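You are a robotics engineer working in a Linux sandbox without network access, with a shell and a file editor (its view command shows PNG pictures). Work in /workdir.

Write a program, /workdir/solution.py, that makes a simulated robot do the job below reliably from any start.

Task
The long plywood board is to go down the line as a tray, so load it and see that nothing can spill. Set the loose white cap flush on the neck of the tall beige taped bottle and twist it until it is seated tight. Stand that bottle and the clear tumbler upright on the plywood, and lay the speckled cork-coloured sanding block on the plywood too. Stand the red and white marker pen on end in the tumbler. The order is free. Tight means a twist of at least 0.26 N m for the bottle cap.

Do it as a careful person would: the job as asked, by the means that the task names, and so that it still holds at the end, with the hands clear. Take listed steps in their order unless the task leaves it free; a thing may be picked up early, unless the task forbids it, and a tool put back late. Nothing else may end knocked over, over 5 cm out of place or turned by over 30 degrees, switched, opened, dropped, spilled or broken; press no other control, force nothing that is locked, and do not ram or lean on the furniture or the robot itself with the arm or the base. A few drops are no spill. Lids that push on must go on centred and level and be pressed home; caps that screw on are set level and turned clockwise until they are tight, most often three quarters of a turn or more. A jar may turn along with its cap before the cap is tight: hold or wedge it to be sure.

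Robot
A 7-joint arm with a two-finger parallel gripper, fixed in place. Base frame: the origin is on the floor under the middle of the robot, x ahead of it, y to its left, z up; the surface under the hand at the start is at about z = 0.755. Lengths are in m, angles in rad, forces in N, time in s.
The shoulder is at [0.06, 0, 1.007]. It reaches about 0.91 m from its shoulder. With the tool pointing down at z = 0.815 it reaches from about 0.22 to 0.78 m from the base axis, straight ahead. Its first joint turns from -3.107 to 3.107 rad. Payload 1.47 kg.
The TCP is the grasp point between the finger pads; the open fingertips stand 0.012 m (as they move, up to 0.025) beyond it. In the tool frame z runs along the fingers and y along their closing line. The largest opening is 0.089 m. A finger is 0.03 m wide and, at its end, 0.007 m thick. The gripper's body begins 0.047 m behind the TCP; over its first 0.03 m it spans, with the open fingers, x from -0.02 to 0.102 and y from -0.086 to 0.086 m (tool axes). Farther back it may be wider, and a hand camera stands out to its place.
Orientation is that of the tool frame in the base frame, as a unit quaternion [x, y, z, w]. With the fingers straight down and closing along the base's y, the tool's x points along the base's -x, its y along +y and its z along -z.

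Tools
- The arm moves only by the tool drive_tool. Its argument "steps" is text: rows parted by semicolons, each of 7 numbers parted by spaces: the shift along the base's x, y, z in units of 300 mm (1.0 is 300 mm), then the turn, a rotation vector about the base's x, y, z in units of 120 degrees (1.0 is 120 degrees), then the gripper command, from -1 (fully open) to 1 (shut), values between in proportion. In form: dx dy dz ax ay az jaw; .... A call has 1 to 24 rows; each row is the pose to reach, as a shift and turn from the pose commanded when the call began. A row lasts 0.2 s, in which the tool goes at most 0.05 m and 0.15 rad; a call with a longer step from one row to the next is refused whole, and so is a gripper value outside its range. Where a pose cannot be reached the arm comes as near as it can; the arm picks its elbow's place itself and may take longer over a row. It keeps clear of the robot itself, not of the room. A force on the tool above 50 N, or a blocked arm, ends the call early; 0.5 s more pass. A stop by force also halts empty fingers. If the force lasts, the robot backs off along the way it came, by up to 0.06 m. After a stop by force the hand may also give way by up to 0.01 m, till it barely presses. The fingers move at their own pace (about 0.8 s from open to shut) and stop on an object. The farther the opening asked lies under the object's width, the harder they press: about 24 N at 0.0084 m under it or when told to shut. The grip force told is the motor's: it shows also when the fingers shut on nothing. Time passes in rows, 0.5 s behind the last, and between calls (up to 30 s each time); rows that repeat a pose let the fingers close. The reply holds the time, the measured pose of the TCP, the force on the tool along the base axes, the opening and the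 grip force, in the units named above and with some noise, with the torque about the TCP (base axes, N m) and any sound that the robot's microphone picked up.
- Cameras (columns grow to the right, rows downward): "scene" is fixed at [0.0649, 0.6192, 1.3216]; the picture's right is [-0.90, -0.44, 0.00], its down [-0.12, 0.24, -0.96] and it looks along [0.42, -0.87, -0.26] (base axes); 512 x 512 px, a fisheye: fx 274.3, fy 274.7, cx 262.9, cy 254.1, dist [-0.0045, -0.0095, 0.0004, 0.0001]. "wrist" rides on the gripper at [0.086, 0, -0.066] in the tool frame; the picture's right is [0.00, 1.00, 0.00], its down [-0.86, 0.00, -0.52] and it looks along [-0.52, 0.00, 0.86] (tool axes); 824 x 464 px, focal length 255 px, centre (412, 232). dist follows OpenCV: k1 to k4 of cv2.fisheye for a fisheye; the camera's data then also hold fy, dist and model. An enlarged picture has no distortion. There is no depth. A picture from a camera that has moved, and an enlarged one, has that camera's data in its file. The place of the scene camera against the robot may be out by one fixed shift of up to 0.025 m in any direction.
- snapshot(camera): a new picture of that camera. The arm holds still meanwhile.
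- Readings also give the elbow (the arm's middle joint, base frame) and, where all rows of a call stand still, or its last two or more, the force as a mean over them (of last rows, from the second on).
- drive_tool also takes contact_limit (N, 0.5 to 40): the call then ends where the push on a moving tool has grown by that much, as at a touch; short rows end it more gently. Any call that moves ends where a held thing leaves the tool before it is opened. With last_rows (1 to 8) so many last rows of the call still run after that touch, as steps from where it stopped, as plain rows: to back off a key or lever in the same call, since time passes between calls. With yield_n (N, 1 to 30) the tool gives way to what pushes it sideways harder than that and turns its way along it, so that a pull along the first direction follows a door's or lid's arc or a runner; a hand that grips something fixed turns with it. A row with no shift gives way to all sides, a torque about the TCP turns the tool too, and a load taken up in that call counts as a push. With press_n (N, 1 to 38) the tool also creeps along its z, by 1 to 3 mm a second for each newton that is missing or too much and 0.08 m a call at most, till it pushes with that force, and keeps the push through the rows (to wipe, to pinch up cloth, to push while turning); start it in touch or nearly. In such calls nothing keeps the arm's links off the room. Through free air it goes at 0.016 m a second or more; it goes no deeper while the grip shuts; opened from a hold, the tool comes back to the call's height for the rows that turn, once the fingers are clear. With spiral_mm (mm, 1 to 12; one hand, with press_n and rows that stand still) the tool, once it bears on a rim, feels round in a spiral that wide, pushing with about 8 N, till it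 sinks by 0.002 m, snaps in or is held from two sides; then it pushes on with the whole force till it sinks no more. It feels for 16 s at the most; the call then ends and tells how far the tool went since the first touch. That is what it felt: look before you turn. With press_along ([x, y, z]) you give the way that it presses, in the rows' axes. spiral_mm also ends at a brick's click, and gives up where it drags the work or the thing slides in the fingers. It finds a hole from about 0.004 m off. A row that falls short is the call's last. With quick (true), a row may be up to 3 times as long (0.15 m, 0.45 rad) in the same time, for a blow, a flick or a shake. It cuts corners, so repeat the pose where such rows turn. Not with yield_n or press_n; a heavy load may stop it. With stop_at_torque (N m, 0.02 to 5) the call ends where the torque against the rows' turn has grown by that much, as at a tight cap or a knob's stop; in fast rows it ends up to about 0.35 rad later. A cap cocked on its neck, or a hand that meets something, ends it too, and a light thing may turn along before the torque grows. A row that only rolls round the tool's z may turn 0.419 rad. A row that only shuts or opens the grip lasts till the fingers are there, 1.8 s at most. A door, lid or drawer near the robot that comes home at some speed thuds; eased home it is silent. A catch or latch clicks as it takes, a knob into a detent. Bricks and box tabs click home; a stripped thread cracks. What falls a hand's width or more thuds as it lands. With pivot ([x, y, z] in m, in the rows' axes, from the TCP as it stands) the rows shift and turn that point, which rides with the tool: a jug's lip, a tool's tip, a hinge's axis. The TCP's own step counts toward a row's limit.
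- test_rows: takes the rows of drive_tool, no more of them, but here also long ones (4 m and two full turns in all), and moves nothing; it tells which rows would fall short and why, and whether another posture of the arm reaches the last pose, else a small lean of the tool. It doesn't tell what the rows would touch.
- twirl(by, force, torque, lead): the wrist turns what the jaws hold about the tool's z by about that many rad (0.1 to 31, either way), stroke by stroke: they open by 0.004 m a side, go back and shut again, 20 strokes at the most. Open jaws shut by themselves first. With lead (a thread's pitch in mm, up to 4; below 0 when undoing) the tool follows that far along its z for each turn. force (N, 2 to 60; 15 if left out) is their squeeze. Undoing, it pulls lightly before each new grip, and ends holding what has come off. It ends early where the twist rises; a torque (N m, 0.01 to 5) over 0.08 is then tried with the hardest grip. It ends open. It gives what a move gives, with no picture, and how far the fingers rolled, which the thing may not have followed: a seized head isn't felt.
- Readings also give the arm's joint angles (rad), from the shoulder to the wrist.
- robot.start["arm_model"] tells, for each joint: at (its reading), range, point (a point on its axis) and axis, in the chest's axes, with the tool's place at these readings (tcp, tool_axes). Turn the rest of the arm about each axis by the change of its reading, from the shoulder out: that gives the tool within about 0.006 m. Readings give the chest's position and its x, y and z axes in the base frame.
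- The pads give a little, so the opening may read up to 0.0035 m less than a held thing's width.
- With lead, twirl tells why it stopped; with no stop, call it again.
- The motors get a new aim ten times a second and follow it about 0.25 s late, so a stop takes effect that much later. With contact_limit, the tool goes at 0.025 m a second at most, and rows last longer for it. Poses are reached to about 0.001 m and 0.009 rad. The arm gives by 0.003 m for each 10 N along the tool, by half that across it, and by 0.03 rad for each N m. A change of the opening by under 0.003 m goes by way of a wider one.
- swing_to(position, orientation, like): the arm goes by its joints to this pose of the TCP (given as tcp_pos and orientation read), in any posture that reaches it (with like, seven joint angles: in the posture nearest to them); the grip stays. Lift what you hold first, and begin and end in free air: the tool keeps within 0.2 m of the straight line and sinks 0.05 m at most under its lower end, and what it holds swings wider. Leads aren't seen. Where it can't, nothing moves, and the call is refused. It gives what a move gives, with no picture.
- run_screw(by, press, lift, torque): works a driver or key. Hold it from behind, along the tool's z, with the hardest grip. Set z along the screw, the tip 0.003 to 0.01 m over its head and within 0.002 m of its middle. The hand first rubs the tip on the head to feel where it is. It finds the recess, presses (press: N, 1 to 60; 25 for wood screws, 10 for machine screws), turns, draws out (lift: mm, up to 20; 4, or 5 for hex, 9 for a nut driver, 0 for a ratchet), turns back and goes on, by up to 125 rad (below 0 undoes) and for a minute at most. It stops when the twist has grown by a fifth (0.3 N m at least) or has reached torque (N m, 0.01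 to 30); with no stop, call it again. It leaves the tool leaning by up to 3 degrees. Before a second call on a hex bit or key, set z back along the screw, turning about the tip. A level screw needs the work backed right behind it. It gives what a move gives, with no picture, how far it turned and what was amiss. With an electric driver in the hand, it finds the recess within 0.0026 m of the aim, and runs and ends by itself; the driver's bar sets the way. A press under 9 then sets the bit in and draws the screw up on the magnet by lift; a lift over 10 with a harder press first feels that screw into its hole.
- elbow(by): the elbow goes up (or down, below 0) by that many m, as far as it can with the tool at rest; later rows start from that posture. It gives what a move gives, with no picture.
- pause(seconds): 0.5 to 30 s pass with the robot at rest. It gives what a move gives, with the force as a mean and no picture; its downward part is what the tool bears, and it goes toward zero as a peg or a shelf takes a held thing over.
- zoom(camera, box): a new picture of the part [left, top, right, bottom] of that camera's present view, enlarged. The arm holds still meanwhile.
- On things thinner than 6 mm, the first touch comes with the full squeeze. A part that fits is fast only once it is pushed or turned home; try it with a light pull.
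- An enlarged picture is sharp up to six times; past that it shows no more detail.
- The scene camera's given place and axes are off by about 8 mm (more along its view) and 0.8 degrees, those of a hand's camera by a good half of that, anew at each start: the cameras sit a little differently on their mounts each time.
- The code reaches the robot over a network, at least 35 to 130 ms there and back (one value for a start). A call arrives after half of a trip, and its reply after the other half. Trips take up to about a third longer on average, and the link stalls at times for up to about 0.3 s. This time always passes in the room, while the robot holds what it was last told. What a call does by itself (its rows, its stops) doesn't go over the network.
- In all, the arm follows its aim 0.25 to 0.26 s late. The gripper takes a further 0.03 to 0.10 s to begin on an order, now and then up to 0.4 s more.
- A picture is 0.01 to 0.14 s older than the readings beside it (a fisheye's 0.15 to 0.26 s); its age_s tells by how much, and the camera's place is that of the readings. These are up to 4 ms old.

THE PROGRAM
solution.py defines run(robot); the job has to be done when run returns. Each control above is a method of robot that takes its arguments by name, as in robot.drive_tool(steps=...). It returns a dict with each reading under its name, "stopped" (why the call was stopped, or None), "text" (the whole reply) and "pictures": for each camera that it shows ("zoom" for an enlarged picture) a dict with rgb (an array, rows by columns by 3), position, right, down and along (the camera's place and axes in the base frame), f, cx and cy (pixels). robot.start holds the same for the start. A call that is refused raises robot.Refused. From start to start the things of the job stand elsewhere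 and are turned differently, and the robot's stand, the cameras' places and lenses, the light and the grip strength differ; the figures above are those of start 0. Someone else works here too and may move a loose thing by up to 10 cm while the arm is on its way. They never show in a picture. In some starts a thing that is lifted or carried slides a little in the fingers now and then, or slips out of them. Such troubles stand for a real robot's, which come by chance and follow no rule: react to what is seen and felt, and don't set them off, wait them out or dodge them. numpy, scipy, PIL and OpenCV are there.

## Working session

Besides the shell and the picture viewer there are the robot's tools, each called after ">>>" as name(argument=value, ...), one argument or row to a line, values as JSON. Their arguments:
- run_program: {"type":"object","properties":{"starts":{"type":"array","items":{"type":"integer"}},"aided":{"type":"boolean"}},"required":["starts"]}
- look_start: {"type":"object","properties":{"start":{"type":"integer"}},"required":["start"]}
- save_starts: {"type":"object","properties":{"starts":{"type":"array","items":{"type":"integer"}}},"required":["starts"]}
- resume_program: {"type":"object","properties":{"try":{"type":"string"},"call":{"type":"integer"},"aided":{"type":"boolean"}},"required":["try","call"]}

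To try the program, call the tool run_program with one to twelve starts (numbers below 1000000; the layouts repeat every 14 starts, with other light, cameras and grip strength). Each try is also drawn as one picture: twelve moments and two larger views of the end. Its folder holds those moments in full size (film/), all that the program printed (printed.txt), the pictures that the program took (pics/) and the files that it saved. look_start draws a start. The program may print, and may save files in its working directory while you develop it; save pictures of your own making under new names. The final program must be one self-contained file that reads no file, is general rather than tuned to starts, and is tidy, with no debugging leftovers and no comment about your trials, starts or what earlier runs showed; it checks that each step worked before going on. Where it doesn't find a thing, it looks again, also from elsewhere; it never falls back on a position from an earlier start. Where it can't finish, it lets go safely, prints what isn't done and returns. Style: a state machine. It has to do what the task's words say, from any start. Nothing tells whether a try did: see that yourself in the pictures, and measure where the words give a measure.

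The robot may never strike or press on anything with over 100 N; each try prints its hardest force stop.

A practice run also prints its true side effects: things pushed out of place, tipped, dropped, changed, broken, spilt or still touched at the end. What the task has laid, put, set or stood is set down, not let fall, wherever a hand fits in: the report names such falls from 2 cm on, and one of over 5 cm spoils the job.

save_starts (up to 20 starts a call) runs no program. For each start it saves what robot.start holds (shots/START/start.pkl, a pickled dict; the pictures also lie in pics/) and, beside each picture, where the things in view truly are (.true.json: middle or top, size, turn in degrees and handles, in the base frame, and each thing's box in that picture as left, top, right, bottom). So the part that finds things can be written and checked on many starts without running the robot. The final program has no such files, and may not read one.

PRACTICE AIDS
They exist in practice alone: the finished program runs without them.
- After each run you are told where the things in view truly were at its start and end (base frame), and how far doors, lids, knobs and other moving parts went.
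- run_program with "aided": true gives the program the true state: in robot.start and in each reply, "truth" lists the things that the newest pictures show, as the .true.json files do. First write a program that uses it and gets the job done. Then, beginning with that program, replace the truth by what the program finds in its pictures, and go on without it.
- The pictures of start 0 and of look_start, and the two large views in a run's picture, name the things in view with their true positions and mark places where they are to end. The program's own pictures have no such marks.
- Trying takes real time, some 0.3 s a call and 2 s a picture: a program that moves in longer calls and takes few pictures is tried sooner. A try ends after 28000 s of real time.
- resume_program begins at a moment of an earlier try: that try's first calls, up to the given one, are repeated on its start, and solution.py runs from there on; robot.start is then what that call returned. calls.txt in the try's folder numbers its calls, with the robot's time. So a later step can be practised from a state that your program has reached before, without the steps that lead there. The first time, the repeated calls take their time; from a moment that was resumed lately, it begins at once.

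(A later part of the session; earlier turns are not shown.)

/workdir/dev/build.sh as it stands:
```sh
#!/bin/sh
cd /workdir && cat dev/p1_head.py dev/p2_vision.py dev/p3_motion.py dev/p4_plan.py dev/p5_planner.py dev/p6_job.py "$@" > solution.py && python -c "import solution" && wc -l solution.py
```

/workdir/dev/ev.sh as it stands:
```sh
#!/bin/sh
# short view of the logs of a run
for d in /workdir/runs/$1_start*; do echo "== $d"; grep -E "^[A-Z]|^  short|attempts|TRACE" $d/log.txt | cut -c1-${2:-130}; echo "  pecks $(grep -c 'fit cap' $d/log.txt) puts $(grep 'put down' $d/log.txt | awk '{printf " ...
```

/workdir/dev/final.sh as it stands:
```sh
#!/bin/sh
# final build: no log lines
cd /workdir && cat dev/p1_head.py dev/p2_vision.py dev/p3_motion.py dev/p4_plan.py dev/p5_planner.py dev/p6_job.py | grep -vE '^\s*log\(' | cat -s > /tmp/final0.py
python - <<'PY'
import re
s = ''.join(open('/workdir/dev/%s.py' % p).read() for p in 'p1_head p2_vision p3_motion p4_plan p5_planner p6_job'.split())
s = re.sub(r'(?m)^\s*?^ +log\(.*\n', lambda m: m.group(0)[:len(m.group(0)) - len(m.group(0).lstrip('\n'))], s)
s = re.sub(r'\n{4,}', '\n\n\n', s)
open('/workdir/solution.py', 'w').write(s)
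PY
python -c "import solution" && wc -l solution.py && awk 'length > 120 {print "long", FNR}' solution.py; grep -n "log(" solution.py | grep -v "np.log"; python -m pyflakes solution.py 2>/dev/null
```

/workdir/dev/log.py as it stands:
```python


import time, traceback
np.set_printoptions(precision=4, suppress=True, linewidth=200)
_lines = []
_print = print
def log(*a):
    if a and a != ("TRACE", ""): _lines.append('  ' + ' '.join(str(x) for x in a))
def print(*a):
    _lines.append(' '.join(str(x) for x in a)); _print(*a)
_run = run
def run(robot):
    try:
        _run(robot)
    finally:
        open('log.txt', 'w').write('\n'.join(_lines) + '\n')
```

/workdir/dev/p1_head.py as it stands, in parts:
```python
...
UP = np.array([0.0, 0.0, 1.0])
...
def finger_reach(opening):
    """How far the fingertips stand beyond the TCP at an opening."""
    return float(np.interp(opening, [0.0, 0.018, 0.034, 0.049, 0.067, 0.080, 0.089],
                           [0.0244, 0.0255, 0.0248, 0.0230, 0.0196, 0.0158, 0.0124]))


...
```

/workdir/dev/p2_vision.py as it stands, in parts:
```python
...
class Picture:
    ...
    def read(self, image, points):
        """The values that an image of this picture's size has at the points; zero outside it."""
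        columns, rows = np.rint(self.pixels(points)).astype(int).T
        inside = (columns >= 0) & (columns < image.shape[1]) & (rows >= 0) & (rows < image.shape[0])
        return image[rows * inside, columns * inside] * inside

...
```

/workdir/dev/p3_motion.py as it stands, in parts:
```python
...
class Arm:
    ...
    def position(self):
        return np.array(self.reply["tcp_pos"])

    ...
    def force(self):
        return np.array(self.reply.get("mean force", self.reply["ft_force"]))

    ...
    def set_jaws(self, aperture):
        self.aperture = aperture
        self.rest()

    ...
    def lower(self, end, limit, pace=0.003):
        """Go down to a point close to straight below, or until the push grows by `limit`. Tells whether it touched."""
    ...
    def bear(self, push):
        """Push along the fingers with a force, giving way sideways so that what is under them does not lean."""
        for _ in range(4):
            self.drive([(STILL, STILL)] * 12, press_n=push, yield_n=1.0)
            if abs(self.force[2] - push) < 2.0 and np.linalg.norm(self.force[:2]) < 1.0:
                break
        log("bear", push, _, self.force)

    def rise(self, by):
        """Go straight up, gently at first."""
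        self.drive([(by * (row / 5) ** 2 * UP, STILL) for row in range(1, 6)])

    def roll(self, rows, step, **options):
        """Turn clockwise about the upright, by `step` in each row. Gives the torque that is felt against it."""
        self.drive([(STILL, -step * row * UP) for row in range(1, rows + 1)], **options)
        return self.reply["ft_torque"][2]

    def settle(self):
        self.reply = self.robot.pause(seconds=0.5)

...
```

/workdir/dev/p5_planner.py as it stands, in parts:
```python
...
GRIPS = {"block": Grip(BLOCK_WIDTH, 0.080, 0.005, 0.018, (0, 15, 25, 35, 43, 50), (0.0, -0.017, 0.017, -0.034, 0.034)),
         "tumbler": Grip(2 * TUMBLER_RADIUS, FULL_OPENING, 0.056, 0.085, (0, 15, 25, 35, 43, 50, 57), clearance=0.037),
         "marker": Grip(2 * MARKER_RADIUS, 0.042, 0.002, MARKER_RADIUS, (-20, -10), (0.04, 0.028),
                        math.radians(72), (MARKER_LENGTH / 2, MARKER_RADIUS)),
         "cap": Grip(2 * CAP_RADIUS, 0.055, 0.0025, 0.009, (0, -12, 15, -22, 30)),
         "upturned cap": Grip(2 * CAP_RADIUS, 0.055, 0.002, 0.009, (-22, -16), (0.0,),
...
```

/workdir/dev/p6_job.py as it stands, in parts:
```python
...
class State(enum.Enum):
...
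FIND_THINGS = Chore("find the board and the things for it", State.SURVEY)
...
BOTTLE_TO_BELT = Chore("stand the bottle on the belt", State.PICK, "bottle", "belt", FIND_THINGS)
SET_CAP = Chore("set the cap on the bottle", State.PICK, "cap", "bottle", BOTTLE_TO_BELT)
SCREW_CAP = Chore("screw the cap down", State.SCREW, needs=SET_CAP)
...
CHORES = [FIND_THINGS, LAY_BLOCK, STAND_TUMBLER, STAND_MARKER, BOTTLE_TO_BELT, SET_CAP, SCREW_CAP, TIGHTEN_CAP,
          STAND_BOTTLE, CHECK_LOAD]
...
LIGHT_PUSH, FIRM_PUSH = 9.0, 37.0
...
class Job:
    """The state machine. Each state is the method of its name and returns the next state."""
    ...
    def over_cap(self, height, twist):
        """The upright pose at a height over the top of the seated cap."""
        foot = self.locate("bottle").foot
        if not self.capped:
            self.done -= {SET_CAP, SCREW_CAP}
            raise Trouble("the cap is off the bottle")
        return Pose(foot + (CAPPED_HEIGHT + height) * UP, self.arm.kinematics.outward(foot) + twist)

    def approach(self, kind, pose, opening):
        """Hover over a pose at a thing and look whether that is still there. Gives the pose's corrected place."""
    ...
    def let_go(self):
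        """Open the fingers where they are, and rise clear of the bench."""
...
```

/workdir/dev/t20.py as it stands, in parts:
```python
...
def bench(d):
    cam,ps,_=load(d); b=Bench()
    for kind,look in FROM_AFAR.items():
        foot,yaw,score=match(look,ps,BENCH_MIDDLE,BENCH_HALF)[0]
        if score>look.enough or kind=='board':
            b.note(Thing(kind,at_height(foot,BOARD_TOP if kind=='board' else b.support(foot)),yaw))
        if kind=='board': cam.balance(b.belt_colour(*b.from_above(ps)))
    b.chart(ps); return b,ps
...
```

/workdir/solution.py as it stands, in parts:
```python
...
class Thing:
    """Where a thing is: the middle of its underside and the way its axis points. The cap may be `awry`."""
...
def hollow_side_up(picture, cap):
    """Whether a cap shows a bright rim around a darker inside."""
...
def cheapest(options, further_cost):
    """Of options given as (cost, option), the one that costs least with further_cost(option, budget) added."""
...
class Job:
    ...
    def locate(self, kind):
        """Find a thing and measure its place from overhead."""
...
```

```bash
cd /workdir && for s in 123 124; do echo == $s; grep -B3 -A4 "^DELIVER" runs/045_start$s/log.txt | grep -vE "^DELIVER|spot board|^--" | cut -c1-175; done; dev/ev.sh 045 | grep pecks
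```

```text
== 123
  grasp block [64. 15.] 0.0621 28.0 [0.529, 0.089, 0.01, 2.583, 0.597, 0.429, -1.712]
  route [([0.388, 0.219, 0.808], 1.1), ([0.745, 0.207, 0.808], -0.2), ([0.745, 0.207, 0.806], -0.2)]
  stop: stopped in row 8: the held thing left the tool; the commanded pose is now the measured one
  spot block [0.4473 0.225  0.747 ] yaw 90 score 0.99 off 6.1 0.012
  spot block [0.4473 0.2266 0.747 ] yaw 90 score 0.97 off 1.6 0.012
  grasp block [60. 15.] 0.0621 27.9 [0.415, 0.227, 0.058, 2.412, 0.536, 0.442, -1.58]
  route [([0.447, 0.222, 0.812], 1.1), ([0.744, 0.207, 0.812], -0.2), ([0.744, 0.207, 0.81], -0.2)]
  stop: stopped in row 11: the held thing left the tool; the commanded pose is now the measured one
  spot block [0.5822 0.2128 0.747 ] yaw 81 score 0.00 off 6.4 0.012
  spot block [0.4944 0.2235 0.747 ] yaw 76 score 0.96 off 92.8 0.12
  spot block [0.4945 0.2235 0.747 ] yaw 76 score 0.97 off 0.1 0.012
  grasp marker [ 42. -10.] 0.0201 28.4 [0.949, 0.548, -0.012, 1.824, -0.131, 0.909, -0.609]
  route [([0.392, 0.418, 0.809], 0.7), ([0.633, 0.203, 0.979], -0.2), ([0.633, 0.203, 0.979], -0.2)]
  stop: stopped in row 11: the held thing left the tool; the commanded pose is now the measured one
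  spot tumbler [0.7458 0.0982 0.753 ] yaw 0 score 0.92 off 0.1 0.012
  spot marker [0.3921 0.2527 0.755 ] yaw 49 score 0.33 off 26.4 0.012
  spot marker [0.4845 0.3483 0.747 ] yaw 80 score 0.90 off 106.7 0.12
  spot marker [0.4846 0.3484 0.747 ] yaw 80 score 0.91 off 0.1 0.012
   [-0.461, 0.283, 0.112, 2.145, -0.038, 0.925, 0.031]
  route [([0.471, -0.151, 0.809], -0.0), ([0.471, -0.151, 1.065], -0.0), ([0.466, -0.284, 1.065], 0.0), ([0.466, -0.284, 1.065], 0.0)]
  stop: stopped in row 9: the held thing left the tool; the commanded pose is now the measured one
  spot bottle [ 0.4615 -0.2815  0.747 ] yaw 0 score 0.86 off 0.2 0.012
  spot cap [ 0.47   -0.1597  0.747 ] yaw 0 score 0.97 off 9.4 0.012
  hollow 1.0
  spot cap [ 0.469  -0.1598  0.747 ] yaw 0 score 0.97 off 1.0 0.012
== 124
  grasp block [66. 15.] 0.0621 27.8 [0.56, -0.031, -0.063, 2.735, 0.632, 0.415, -1.789]
  route [([0.355, 0.181, 0.807], 1.2), ([0.77, 0.129, 0.807], -0.4), ([0.77, 0.129, 0.805], -0.4)]
  stop: stopped in row 24: the held thing left the tool; the commanded pose is now the measured one
  spot block [0.7467 0.1493 0.753 ] yaw 176 score 0.79 off 28.4 0.012
  spot block [0.7389 0.151  0.753 ] yaw 4 score 0.88 off 35.6 0.12
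  spot block [0.7395 0.1513 0.753 ] yaw 4 score 0.88 off 0.7 0.012
  grasp marker [ 50. -10.] 0.02 27.7 [0.934, 0.41, 0.021, 2.054, -0.197, 0.805, -0.681]
  route [([0.36, 0.382, 0.808], 0.9), ([0.638, 0.14, 0.978], -0.2), ([0.638, 0.14, 0.978], -0.2)]
  stop: stopped in row 24: the held thing left the tool; the commanded pose is now the measured one
  spot tumbler [0.7382 0.0237 0.753 ] yaw 0 score 0.92 off 0.3 0.012
  spot marker [0.5695 0.1927 0.747 ] yaw 204 score 0.32 off 21.5 0.012
  spot marker [0.5996 0.2123 0.747 ] yaw 9 score 0.90 off 54.1 0.12
  spot marker [0.5998 0.2124 0.747 ] yaw 9 score 0.90 off 0.2 0.012
  pecks 1 puts 0.1 -0.1 -2.7 0.4 0.2  twists 0.23] 0.25] 0.34] 0.29] 0.43] 
  pecks 3 puts 0.2 0.2 2.5 0.2 0.0  twists 0.33] 0.46] 
  pecks 1 puts 0.1 0.0 -2.1 0.3 0.0  twists 0.35] 0.3] 0.27] 0.25] 0.44] 
  pecks 1 puts 0.2 0.2 -4.1 0.3 -0.1  twists 0.19] 0.28] 0.18] 0.37] 0.35] 
  pecks 2 puts 3.8 0.0 1.8 -0.1 -0.3  twists 0.26] 0.41] 
  pecks 2 puts 0.3 0.0 -2.3 0.0 0.2  twists 0.32] 0.29] 0.43] 
  pecks 1 puts 8.2 1.9 -0.9 0.3 0.4  twists 0.16] 0.19] 0.21] 0.13] 0.44] 
  pecks 1 puts 4.2 -0.1 -1.9 0.2 0.0  twists 0.31] 0.28] 0.39] 
  pecks 1 puts -0.2 0.3 -2.8 0.5 0.1  twists 0.24] 0.2] 0.35] 0.3] 0.41] 
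  pecks 5 puts 0.1 0.1 -0.7 0.2 -0.0  twists 0.25] 0.39] 
```

```bash
cd /workdir; ls runs | tr '\n' ' ' | cut -c1-1500
```

```text
010_start0 011_start0 011_start1 011_start2 011_start3 011_start4 011_start5 011_start6 012_start10 012_start11 012_start12 012_start13 012_start7 012_start8 012_start9 013_start16 013_start18 013_start21 013_start22 013_start24 013_start26 025_start33 025_start34 026_start37 026_start38 026_start39 026_start40 026_start41 026_start42 026_start43 026_start44 027_start39 027_start43 028_start38 028_start39 028_start43 029_start39 029_start45 029_start46 029_start47 029_start48 029_start49 029_start50 029_start51 030_start41 030_start46 031_start39 031_start52 031_start53 031_start54 031_start55 031_start56 031_start57 031_start58 032_start59 032_start60 032_start61 032_start62 032_start63 032_start64 032_start65 032_start66 032_start67 032_start68 033_start69 033_start70 033_start71 033_start72 033_start73 033_start74 033_start75 033_start76 033_start77 033_start78 033_start79 033_start80 034_start76 034_start81 034_start82 034_start83 034_start84 034_start85 034_start86 034_start87 035_start10 035_start11 035_start2 035_start5 035_start7 036_start10 036_start11 036_start2 036_start5 036_start7 037_start1 037_start11 037_start3 037_start5 037_start7 038_start88 038_start89 038_start90 038_start91 038_start92 038_start93 038_start94 038_start95 038_start96 038_start97 039_start0 039_start1 039_start11 039_start2 039_start4 039_start5 039_start7 039_start9 040_start0 040_start1 040_start11 040_start2 040_start4 040_start5 040_start7 041_start100 041_start101 041_start102 041_sta
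```

```bash
cd /workdir && cat > dev/e31.py <<'E'

# experiment: torque along the whole thread under the firm push, then the undoing torque
CHORES[:] = [FIND_THINGS, BOTTLE_TO_BELT, SET_CAP, SCREW_CAP]
def screw(self):
    a = self.arm
    top = self.approach("bottle", self.over_cap(finger_reach(0.014), 2.6), GRIPS["cap"].opening)
    a.set_jaws(0.014)
    a.lower(top - 0.006 * UP, 3.0, 0.002)
    a.bear(FIRM_PUSH)
    out, angle = [], 0.0
    for i in range(34):
        t = a.roll(4, 0.04); angle += 0.16
        out.append(f"{angle:.2f}:{t:.2f}/{a.force[2]:.0f}/{1000 * (a.position[2] - top[2]):.1f}")
        if t > 0.38: break
        if abs(a.force[2] - 37) > 3 or np.linalg.norm(a.force[:2]) > 4: a.bear(FIRM_PUSH)
    print("tightening", " ".join(out))
    a.settle(); print("after a pause", a.reply["ft_torque"], a.force)
    out = []
    for i in range(12):
        t = a.roll(4, -0.04)
        out.append(f"{t:.2f}/{a.force[2]:.0f}")
    print("undoing", " ".join(out))
    a.bear(1.0); a.rise(0.01); self.let_go()
    self.done.add(SCREW_CAP)
    return State.CHOOSE
Job.screw = screw
E
dev/build.sh dev/log.py dev/e31.py
```

```text
1657 solution.py
```

>>> run_program(
  starts=[7,12,3],
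)

```text
start 7: the program ran to its end; ended at 313 s after 189 calls; force stops 0; side effects: none; picture: runs/046_start7/film.png
truly, at the start (base frame, m): taped bottle middle [0.309, -0.316, 0.881], turned -2.0 degrees; sanding block middle [0.355, 0.146, 0.77], turned 98.0 degrees; long plywood offcut middle [0.765, 0.061, 0.75], turned -13.0 degrees; tumbler middle [0.244, -0.119, 0.801], turned -6.0 degrees; marker pen middle [0.379, 0.299, 0.764], turned -126.0 degrees
truly, at the end (base frame, m): taped bottle middle [0.456, -0.153, 0.873], turned 12.0 degrees; sanding block middle [0.355, 0.146, 0.77], turned 98.0 degrees; long plywood offcut middle [0.765, 0.061, 0.75], turned -13.0 degrees; tumbler middle [0.244, -0.119, 0.801], turned -6.0 degrees; marker pen middle [0.379, 0.299, 0.764], turned -126.0 degrees; bottle cap middle [0.456, -0.153, 0.996], turned -76.0 degrees; ink pad middle [0.325, 0.001, 0.763], turned 90.0 degrees
truly, parts that move: pliers handle turns from 0 (shut) to 30 (open) degrees: 0 at the start, 0 to 0 on the way, 0 at the end
DELIVER: a move was stopped: stopped in row 9: the held thing left the tool; the commanded pose is now the measured one
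tightening 0.16:0.05/37/1.6 0.32:0.04/38/1.5 0.48:0.05/38/1.4 0.64:0.06/38/1.4 0.80:0.05/36/1.3 0.96:0.03/38/1.1 1.12:0.03/38/1.2 1.28:0.02/38/1.1 1.44:-0.03/2/1.4 1.60:0.02/36/0.2 1.76:0.02/38/0.1 1.92:0.03/38/0.0 2.08:0.04/37/0.0 2.24:-0.10/36/-0.1 2.40:0.03/37/-0.1 2.56:0.03/36/-0.3 2.72:0.01/36/-0.3 2.88:0.02/36/-0.4 3.04:0.05/37/-0.4 3.20:0.04/35/-0.5 3.36:0.04/37/-0.7 3.52:0.05/35/-0.7 3.68:0.03/35/-0.8 3.84:0.03/34/-0.9 4.00:0.03/37/-1.3 4.16:0.04/36/-1.3 4.32:0.07/37/-1.3 4.48:0.27/36/-1.3 4.64:0.18/37/-1.3 4.80:0.27/35/-1.3 4.96:0.12/35/-1.2 5.12:0.20/38/-1.1 5.28:0.08/39/-1.0 5.44:0.31/38/-2.2
after a pause [-0.2, 0.06, 0.15] [ 1.56  0.25 37.67]
undoing -0.27/36 -0.33/36 -0.28/35 -0.24/35 -0.10/36 -0.07/37 -0.07/36 -0.06/34 -0.07/36 -0.10/35 -0.05/36 -0.05/37

start 12: the program ran to its end; ended at 243 s after 155 calls; force stops 0; side effects: none; picture: runs/046_start12/film.png
truly, at the start (base frame, m): taped bottle middle [0.324, -0.368, 0.881], turned -29.0 degrees; sanding block middle [0.355, 0.183, 0.77], turned 98.0 degrees; long plywood offcut middle [0.741, 0.022, 0.75], turned 163.0 degrees; tumbler middle [0.223, -0.128, 0.801], turned -169.0 degrees; marker pen middle [0.37, 0.343, 0.764], turned 102.0 degrees; ink pad middle [0.325, 0.038, 0.763], turned 90.0 degrees
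truly, at the end (base frame, m): taped bottle middle [0.454, -0.316, 0.873], turned 9.0 degrees; sanding block middle [0.355, 0.183, 0.77], turned 98.0 degrees; long plywood offcut middle [0.741, 0.022, 0.75], turned 163.0 degrees; tumbler middle [0.223, -0.128, 0.801], turned -169.0 degrees; marker pen middle [0.37, 0.343, 0.764], turned 102.0 degrees; bottle cap middle [0.454, -0.316, 0.996], turned -144.0 degrees; pliers handle middle [0.365, -0.501, 0.76], turned to 0.0 degrees (shut 0.0, open 30.0); lasting pliers middle [0.385, -0.513, 0.76], turned 153.0 degrees
truly, parts that move: pliers handle turns from 0 (shut) to 30 (open) degrees: 0 at the start, 0 to 0 on the way, 0 at the end
tightening 0.16:0.00/37/1.5 0.32:0.01/35/1.4 0.48:0.02/36/1.4 0.64:0.05/35/1.3 0.80:0.07/36/1.2 0.96:0.07/36/1.2 1.12:0.05/37/1.1 1.28:0.00/36/1.1 1.44:0.05/37/1.1 1.60:0.05/36/1.0 1.76:0.01/36/0.9 1.92:0.00/36/1.0 2.08:0.06/36/1.0 2.24:0.01/36/0.9 2.40:0.06/36/1.0 2.56:0.02/37/0.9 2.72:0.01/37/0.7 2.88:0.05/37/0.5 3.04:0.02/35/0.4 3.20:0.03/35/0.2 3.36:0.01/35/-0.3 3.52:0.04/36/-0.5 3.68:0.01/34/-0.6 3.84:0.04/36/-0.8 4.00:0.03/35/-1.0 4.16:0.03/33/-1.2 4.32:0.08/37/-1.4 4.48:0.17/36/-1.4 4.64:0.34/36/-1.4 4.80:0.34/36/-1.5 4.96:0.20/36/-1.5 5.12:0.12/36/-1.5 5.28:0.15/37/-1.6 5.44:0.09/37/-1.4
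after a pause [-0.07, 0.09, -0.03] [ 1.69  0.01 37.58]
undoing -0.28/37 -0.23/37 -0.28/36 -0.23/34 -0.27/34 -0.14/32 -0.17/32 -0.12/33 -0.05/34 -0.10/34 -0.15/34 -0.12/36

start 3: the program ran to its end; ended at 261 s after 156 calls; force stops 0; side effects: none; picture: runs/046_start3/film.png
truly, at the start (base frame, m): taped bottle middle [0.374, -0.358, 0.881], turned 32.0 degrees; sanding block middle [0.48, 0.138, 0.77], turned 89.0 degrees; long plywood offcut middle [0.832, 0.008, 0.75], turned -165.0 degrees; tumbler middle [0.427, -0.158, 0.801], turned -48.0 degrees; marker pen middle [0.47, 0.311, 0.764], turned 102.0 degrees
truly, at the end (base frame, m): taped bottle middle [0.577, -0.316, 0.873], turned 46.0 degrees; sanding block middle [0.48, 0.138, 0.77], turned 89.0 degrees; long plywood offcut middle [0.832, 0.008, 0.75], turned -165.0 degrees; tumbler middle [0.427, -0.158, 0.801], turned -48.0 degrees; marker pen middle [0.47, 0.311, 0.764], turned 102.0 degrees; bottle cap middle [0.577, -0.316, 0.996], turned -135.0 degrees; pliers handle middle [0.465, -0.502, 0.76], turned to 0.0 degrees (shut 0.0, open 30.0); lasting pliers middle [0.485, -0.513, 0.76], turned 153.0 degrees
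truly, parts that move: pliers handle turns from 0 (shut) to 30 (open) degrees: 0 at the start, 0 to 0 on the way, 0 at the end
tightening 0.16:0.03/37/1.5 0.32:0.10/37/1.2 0.48:0.00/37/1.1 0.64:0.03/39/1.2 0.80:0.03/37/1.1 0.96:0.04/37/1.1 1.12:0.03/38/1.2 1.28:-0.04/36/0.9 1.44:0.03/38/1.0 1.60:0.05/38/1.0 1.76:0.01/37/0.9 1.92:0.04/38/0.9 2.08:0.02/37/1.0 2.24:0.04/38/1.0 2.40:0.04/38/0.1 2.56:0.05/37/-0.1 2.72:0.03/37/-0.2 2.88:0.02/37/-0.3 3.04:0.03/37/-0.5 3.20:0.04/37/-0.6 3.36:0.05/37/-0.7 3.52:0.02/37/-0.8 3.68:0.05/37/-0.9 3.84:0.06/38/-1.0 4.00:0.05/36/-1.0 4.16:0.05/36/-1.1 4.32:0.01/38/-1.2 4.48:0.19/36/-1.3 4.64:0.31/36/-1.6 4.80:0.29/36/-1.7 4.96:0.21/38/-1.5 5.12:0.26/37/-1.6 5.28:0.23/38/-1.2 5.44:0.37/36/-2.2
after a pause [-0.2, 0.06, 0.15] [ 1.82 -0.21 36.07]
undoing -0.24/36 -0.28/35 -0.23/34 -0.20/32 -0.23/32 -0.19/32 -0.16/32 -0.13/31 -0.11/32 -0.13/33 -0.10/33 -0.08/32
```

```bash
cd /workdir && python - <<'E'
import glob,re,numpy as np
mx=[]
for f in sorted(glob.glob('runs/03[2348]_start*/log.txt')+glob.glob('runs/04[125]_start*/log.txt')):
    L=open(f).read()
    t=[float(x) for x in re.findall(r'twist \[.*, (-?[\d.]+)\]',L)]
    n=L.count('cap top')
    if t:
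        mx.append(max(t))
        if max(t)<0.385 or n>1: print(f.split('/')[1],n,t)
print(len(mx),np.percentile(mx,[0,10,50,90,100]))
E
```

```text
032_start59 1 [0.29, 0.37, 0.35]
032_start60 1 [0.34, 0.33]
032_start61 5 [0.18, 0.2, 0.28, 0.28, 0.3, 0.23, 0.38, 0.3, 0.28, 0.3, 0.32]
032_start62 3 [0.33, 0.19, 0.19, 0.19, 0.33]
032_start63 1 [0.32, 0.37]
032_start64 3 [0.22, 0.19, 0.24, 0.28, 0.12, 0.35, 0.43]
032_start66 2 [0.3, 0.22, 0.26, 0.46]
032_start67 2 [0.23, 0.29, 0.23, 0.34, 0.35]
033_start77 1 [0.26, 0.38, 0.35]
034_start81 2 [0.27, 0.29, 0.43]
034_start82 3 [0.36, 0.0, 0.3, 0.25, 0.4]
034_start83 1 [0.29, 0.37, 0.32]
034_start84 4 [0.27, 0.13, 0.35, 0.26, 0.26, 0.24, 0.32]
034_start85 2 [0.25, 0.31, 0.3, 0.38, 0.34]
034_start86 4 [0.27, 0.22, 0.28, 0.21, 0.24, 0.27, 0.34, 0.23, 0.36]
034_start87 2 [0.35, 0.28, 0.36]
038_start89 3 [0.31, 0.29, 0.33, 0.29, 0.36]
038_start90 3 [0.28, 0.08, 0.34, 0.3, 0.38]
038_start91 3 [0.31, 0.29, 0.31, 0.34, 0.27, 0.4]
038_start92 3 [0.18, 0.21, 0.22, 0.38, 0.07, 0.36]
038_start93 1 [0.35, 0.33]
038_start94 2 [0.34, 0.31, 0.42]
038_start95 2 [0.24, 0.32, 0.29, 0.36]
038_start96 3 [0.36, 0.25, 0.3, 0.17, 0.34]
038_start97 3 [0.26, 0.23, 0.34, 0.21, 0.37]
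041_start100 1 [0.28, 0.37, 0.33]
041_start101 2 [0.35, 0.25, 0.28, 0.39]
041_start102 1 [0.25, 0.37, 0.33]
041_start103 2 [0.02, 0.01, -0.02, -0.01, -0.03, 0.01, 0.04, 0.02, 0.45]
041_start104 1 [0.34, 0.38]
041_start105 2 [0.32, -0.01, 0.4]
041_start106 4 [0.22, 0.27, 0.28, 0.38, 0.27, 0.28, 0.27, 0.3, 0.36]
041_start107 2 [0.21, 0.32, 0.31, 0.35]
041_start98 2 [0.3, 0.35, 0.28, 0.36]
041_start99 4 [0.26, 0.38, 0.31, 0.29, 0.3, 0.27, 0.24, 0.33]
042_start108 3 [0.31, 0.32, 0.31, 0.23, 0.37]
042_start109 2 [0.31, 0.35, 0.19, 0.43]
042_start110 3 [0.32, 0.26, 0.28, 0.25, 0.4]
042_start111 1 [0.3, 0.38, 0.34]
042_start112 2 [0.27, 0.18, 0.34, 0.37]
042_start113 2 [0.2, 0.19, 0.46]
042_start114 3 [0.31, 0.22, 0.34, 0.2, 0.33]
042_start116 1 [0.23, 0.37, 0.37]
042_start117 2 [0.05, 0.0, 0.02, 0.03, 0.03, 0.02, 0.05, 0.08, 0.32, 0.42]
045_start118 2 [0.23, 0.25, 0.34, 0.29, 0.43]
045_start120 3 [0.35, 0.3, 0.27, 0.25, 0.44]
045_start121 2 [0.19, 0.28, 0.18, 0.37, 0.35]
045_start123 2 [0.32, 0.29, 0.43]
045_start124 2 [0.16, 0.19, 0.21, 0.13, 0.44]
045_start125 2 [0.31, 0.28, 0.39]
045_start126 3 [0.24, 0.2, 0.35, 0.3, 0.41]
63 [0.33  0.352 0.38  0.438 0.46 ]
```

```bash
cd /workdir && python - <<'E'
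import sys; sys.path.insert(0,'dev'); from sub import sub
sub('p6_job','''                if kind == "bottle":
                    self.capped = name == "capped bottle"
                return self.cap_as_seen(name, picture, foot, yaw) if kind == "cap" else Thing(kind, foot, yaw)
        return None

    def cap_as_seen(self, name, picture, foot, yaw):
        """How the cap lies. On its side, its yaw is that of its top, which is taken to face as it was left."""
        if name == "cap":
            return Thing("cap", foot, 0.0, "upturned cap" if hollow_side_up(picture, foot) else "")
        left = self.bench.things.get("cap", Thing("cap", foot)).yaw
        return Thing("cap", foot, yaw + math.pi * (math.cos(yaw - left) < 0), name)
''','''                return self.as_seen(Thing(kind, foot, yaw), name, picture)
        return None

    def as_seen(self, thing, name, picture):
        """Take in what the name of the look that matched tells about a thing.

        The yaw of a cap on its side is that of its top, which is taken to face as it was left.
        """
        if name == "cap" and hollow_side_up(picture, thing.foot):
            return replace(thing, awry="upturned cap")
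        if name == "cap on its side":
            left = self.bench.things.get("cap", thing).yaw
            return replace(thing, yaw=thing.yaw + math.pi * (math.cos(thing.yaw - left) < 0), awry=name)
        if thing.kind == "bottle":
            self.capped = name == "capped bottle"
        return thing
''')
sub('p6_job','''        if goal != "belt":
            self.locate(goal)
        if goal == "bottle" and self.capped:''','''        if goal != "belt":
            self.locate(goal)
        if self.chore is SET_CAP and self.capped:''')
E
dev/final.sh; python - <<'E'
import ast,re,collections
s=open('/workdir/solution.py').read(); t=ast.parse(s)
names=collections.Counter(re.findall(r'[A-Za-z_]\w*',s))
defs=set()
for n in ast.walk(t):
    if isinstance(n,(ast.FunctionDef,ast.ClassDef)): defs.add(n.name)
    if isinstance(n,ast.Name) and isinstance(n.ctx,ast.Store): defs.add(n.id)
    if isinstance(n,ast.Attribute) and isinstance(n.ctx,ast.Store): defs.add(n.attr)
    if isinstance(n,ast.alias): defs.add(n.asname or n.name)
print([d for d in defs if names[d]<2])
for f in ast.walk(t):
    if isinstance(f,ast.FunctionDef):
        st={n.id for n in ast.walk(f) if isinstance(n,ast.Name) and isinstance(n.ctx,ast.Store)}|{a.arg for a in f.args.args}
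        ld={n.id for n in ast.walk(f) if isinstance(n,ast.Name) and isinstance(n.ctx,ast.Load)}
        if st-ld-{'_','self'}: print(f.name,st-ld-{'_','self'})
E
grep -nE "open\(|pickle|truth|start [0-9]|trial|debug" solution.py; cp solution.py dev/final_a.py
```

```text
1600 solution.py
long 1104
['deliver', 'tighten', 'release', 'uncap', 'recover', 'choose', 'inspect', '__post_init__']
wood {'step'}
red {'step'}
white {'step'}
beige {'step'}
edges {'step'}
route {'cost'}
```

```bash
cd /workdir && sed -n 1104p solution.py && python - <<'E'
import sys; sys.path.insert(0,'dev'); from sub import sub
sub('p5_planner','''        cost, stops = cheapest(options, further_cost)
        if stops is None:''','''        _, stops = cheapest(options, further_cost)
        if stops is None:''')
sub('p5_planner','''            for share, offset in itertools.product((0.0, 0.25, 0.5, 0.75), (0.0, -0.04, 0.04, -0.09, 0.09, -0.18, 0.18)):''','''            for share, offset in itertools.product((0.0, 0.25, 0.5, 0.75), DETOURS):''')
sub('p5_planner','''ENTRIES = {"tumbler": 0.10, "bottle": 0.045}
''','''ENTRIES = {"tumbler": 0.10, "bottle": 0.045}

# How far a route may bend away from the straight line.
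DETOURS = (0.0, -0.04, 0.04, -0.09, 0.09, -0.18, 0.18)
''')
E
dev/final.sh && cp solution.py dev/final_a.py && sed -n '/^class Job/,/^    # Looking/p' solution.py
```

```text
            for share, offset in itertools.product((0.0, 0.25, 0.5, 0.75), (0.0, -0.04, 0.04, -0.09, 0.09, -0.18, 0.18)):
1603 solution.py
```

```bash
cd /workdir && sed -n '1,12p' solution.py | cat -A | cut -c1-80 | head -14; grep -n "^class \|^def " solution.py | tail -12; wc -l dev/p[1-6]_*.py; grep -c '^$' solution.py; file solution.py
```

```text
"""Load the plywood tray with the sanding block, the tumbler with the marker in 
$
The hand camera surveys the bench, calibrates its own mount and finds the things
colours. A state machine then takes the chores one by one: look, plan, grip, car
The cap gets its last twist on the rubber belt, where a downward push keeps the 
Lengths are in m, angles in rad, forces in N.$
"""$
import collections$
import contextlib$
import copy$
import enum$
import itertools$
741:def inside_board(board, points):
747:class Bench:
848:class Grip:
888:class Hold:
913:def cheapest(options, further_cost):
925:def box_gap(points, boxes):
931:def camera_pose(place, azimuth, elevation):
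937:class Planner:
1128:class State(enum.Enum):
1144:class Chore:
1179:class Job:
1602:def run(robot):
  126 dev/p1_head.py
  345 dev/p2_vision.py
  241 dev/p3_motion.py
  135 dev/p4_plan.py
  281 dev/p5_planner.py
  495 dev/p6_job.py
 1623 total
261bash: file: command not found
```

```bash
cd /workdir && cp solution.py dev/final_a.py && sed -n '/^class Job/,/^    # Looking/p' solution.py | sed -n '1,150p'; md5sum solution.py
```

```text
class Job:
    """The state machine. Each state is the method of its name and returns the next state."""

    def __init__(self, robot):
        self.arm = Arm(robot)
        self.bench = Bench()
        self.planner = Planner(self.arm.kinematics, self.bench)
        self.done, self.attempts = set(), collections.Counter()
        self.chore = self.hold = None
        self.capped = False
        self.twists, self.alarms = [0.0], []

    def run(self):
        state, after_trouble = State.CHOOSE, {State.RECOVER: State.RELEASE, State.RELEASE: State.END}
        while state is not State.END:
            try:
                state = getattr(self, state.name.lower())()
            except Exception as trouble:
                print(f"{state.name}: {trouble}")
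                state = after_trouble.get(state, State.RECOVER)
        for chore in CHORES:
            if chore not in self.done:
                print(f"Not done: {chore.name}.")

    # The states.

    def survey(self):
        """Find the board, look over the bench around it, and find the other things and the clutter."""
        pictures = []
        for azimuth in (28, -5, 60):
            pictures.append(self.survey_view(math.radians(azimuth), 0.36, 1.27, 0, 25))
            foot, _, score = match(FROM_AFAR["board"], pictures, BENCH_MIDDLE, BENCH_HALF)[0]
            if score > FROM_AFAR["board"].enough:
                break
        else:
            raise Trouble("the board is not in sight")
        pictures += self.look_round(foot)
        if not self.arm.camera.calibrate(pictures):
            raise Trouble("the camera could not be calibrated")
        for kind, look in FROM_AFAR.items():
            foot, yaw, score = match(look, pictures, BENCH_MIDDLE, BENCH_HALF)[0]
            if score > look.enough or kind == "board":
                height = BOARD_TOP if kind == "board" else self.bench.support(foot)
                self.bench.note(Thing(kind, at_height(foot, height), yaw))
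            if kind == "board":
                self.arm.camera.balance(self.bench.belt_colour(*self.bench.from_above(pictures)))
        self.bench.chart(pictures)
        self.done.add(FIND_THINGS)
        return State.CHOOSE

    def choose(self):
        """Take up the first chore that is still open and can be done."""
        for chore in CHORES:
            if chore not in self.done and chore.needs in {None, *self.done} and self.attempts[chore] < ATTEMPTS:
                self.chore = chore
                self.attempts[chore] += 1
                return chore.state
        return State.END

    def pick(self):
        """Look at the thing, go down around it, make sure that it is still there, and grip it."""
        kind, goal = self.chore.kind, self.chore.goal
        if goal != "belt":
            self.locate(goal)
        if self.chore is SET_CAP and self.capped:
            return State.CHECK
        if kind == "tumbler" and "bottle" in self.bench.things:
            self.locate("bottle")
        thing = self.locate(kind)
        if kind == "cap" and apart(thing.foot, self.bench.things["bottle"].foot) < 0.12:
            self.done.discard(BOTTLE_TO_BELT)
            raise Trouble("the cap lies too near the bottle")
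        if thing.awry:
            self.chore = RIGHT_CAP
        self.close_on(kind, self.planner.pick(thing, self.chore.goal), thing.grip)
        self.hold = Hold(self.bench.things[kind], self.arm.pose)
        return State.DELIVER

    def deliver(self):
        """Carry the held thing to its goal, look whether that is still there, and set the thing down."""
        goal = self.chore.goal
        if goal == "bottle":
            self.carry(self.planner.beside_bottle(self.hold))
        for _ in range(4):
            _, pose = self.planner.set_down(self.hold, goal)
            if pose is None:
                raise Trouble(f"no place for the {self.chore.kind} is within reach")
            entry = pose.raised(ENTRIES.get(goal, self.hold.grip.clearance))
            self.carry(self.planner.lookout(self.hold, entry) if goal == "tumbler" else entry)
            if goal == "belt" or self.stays(goal):
                break
        else:
            raise Trouble(f"the {goal} does not stay in its place")
        if goal == "bottle":
            self.fit_cap()
        else:
            self.carry(entry)
            if goal == "tumbler" and self.marker_has_swung():
                raise Trouble("the marker has swung in the fingers")
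            self.put_down(pose)
        self.let_go()
        return State.CHECK

    def check(self):
        """See that the chore's thing is where it belongs."""
        if not self.holds(self.chore):
            raise Trouble(f"the {self.chore.kind} is not where it belongs")
        self.done.add(self.chore)
        return State.UNCAP if self.chore is SET_CAP and "cap" in self.bench.things else State.CHOOSE

    def uncap(self):
        """Lift a cap that sits cocked off the neck again, so that it can be set down level and gripped anew."""
        cap = self.bench.things["cap"]
        self.close_on("cap", self.planner.pick(cap, "belt"), cap.grip)
        self.chore, self.hold = RIGHT_CAP, Hold(cap, self.arm.pose)
        self.done.discard(SET_CAP)
        self.arm.rise(0.04)
        return State.DELIVER

    def screw(self):
        """Grip the cap from straight above and run it down its thread under a light push."""
        grip = GRIPS["cap"]
        self.close_on("bottle", self.over_cap(0.005 - CAP_HEIGHT + finger_reach(grip.width), 2.5), grip)
        self.arm.bear(LIGHT_PUSH)
        before = self.arm.position[2]
        torque = self.arm.roll(24, 0.22, press_n=LIGHT_PUSH, stop_at_torque=0.2)
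        sunk = before - self.arm.position[2]
        self.arm.bear(1.0)
        self.let_go()
        if sunk < 0.001 and torque < 0.06 and self.attempts[TIGHTEN_CAP] == 0:
            raise Trouble("the cap did not sink as it turned")
        self.done.add(SCREW_CAP)
        return State.CHOOSE

    def tighten(self):
        """Bear on the cap's top with the fingertips, so that the bottle cannot turn along, and twist it tight."""
        top = self.approach("bottle", self.over_cap(finger_reach(0.014), 1.0), GRIPS["cap"].opening)
        self.arm.set_jaws(0.014)
        if not self.arm.lower(top - 0.006 * UP, 3.0, 0.002):
            raise Trouble("the fingertips did not meet the cap")
        flush = self.arm.position[2] < top[2] + 0.0012
        self.arm.bear(FIRM_PUSH)
        torque = 0.0
        for _ in range(8):
            felt = self.arm.roll(4, 0.04)
            sliding, torque = torque > max(felt - 0.02, 0.15), max(torque, felt)
            self.twists.append(felt)
            if sliding or self.tight():
                break
        self.arm.bear(1.0)
943fd012a359c79f54abd7a64a957630  solution.py
```

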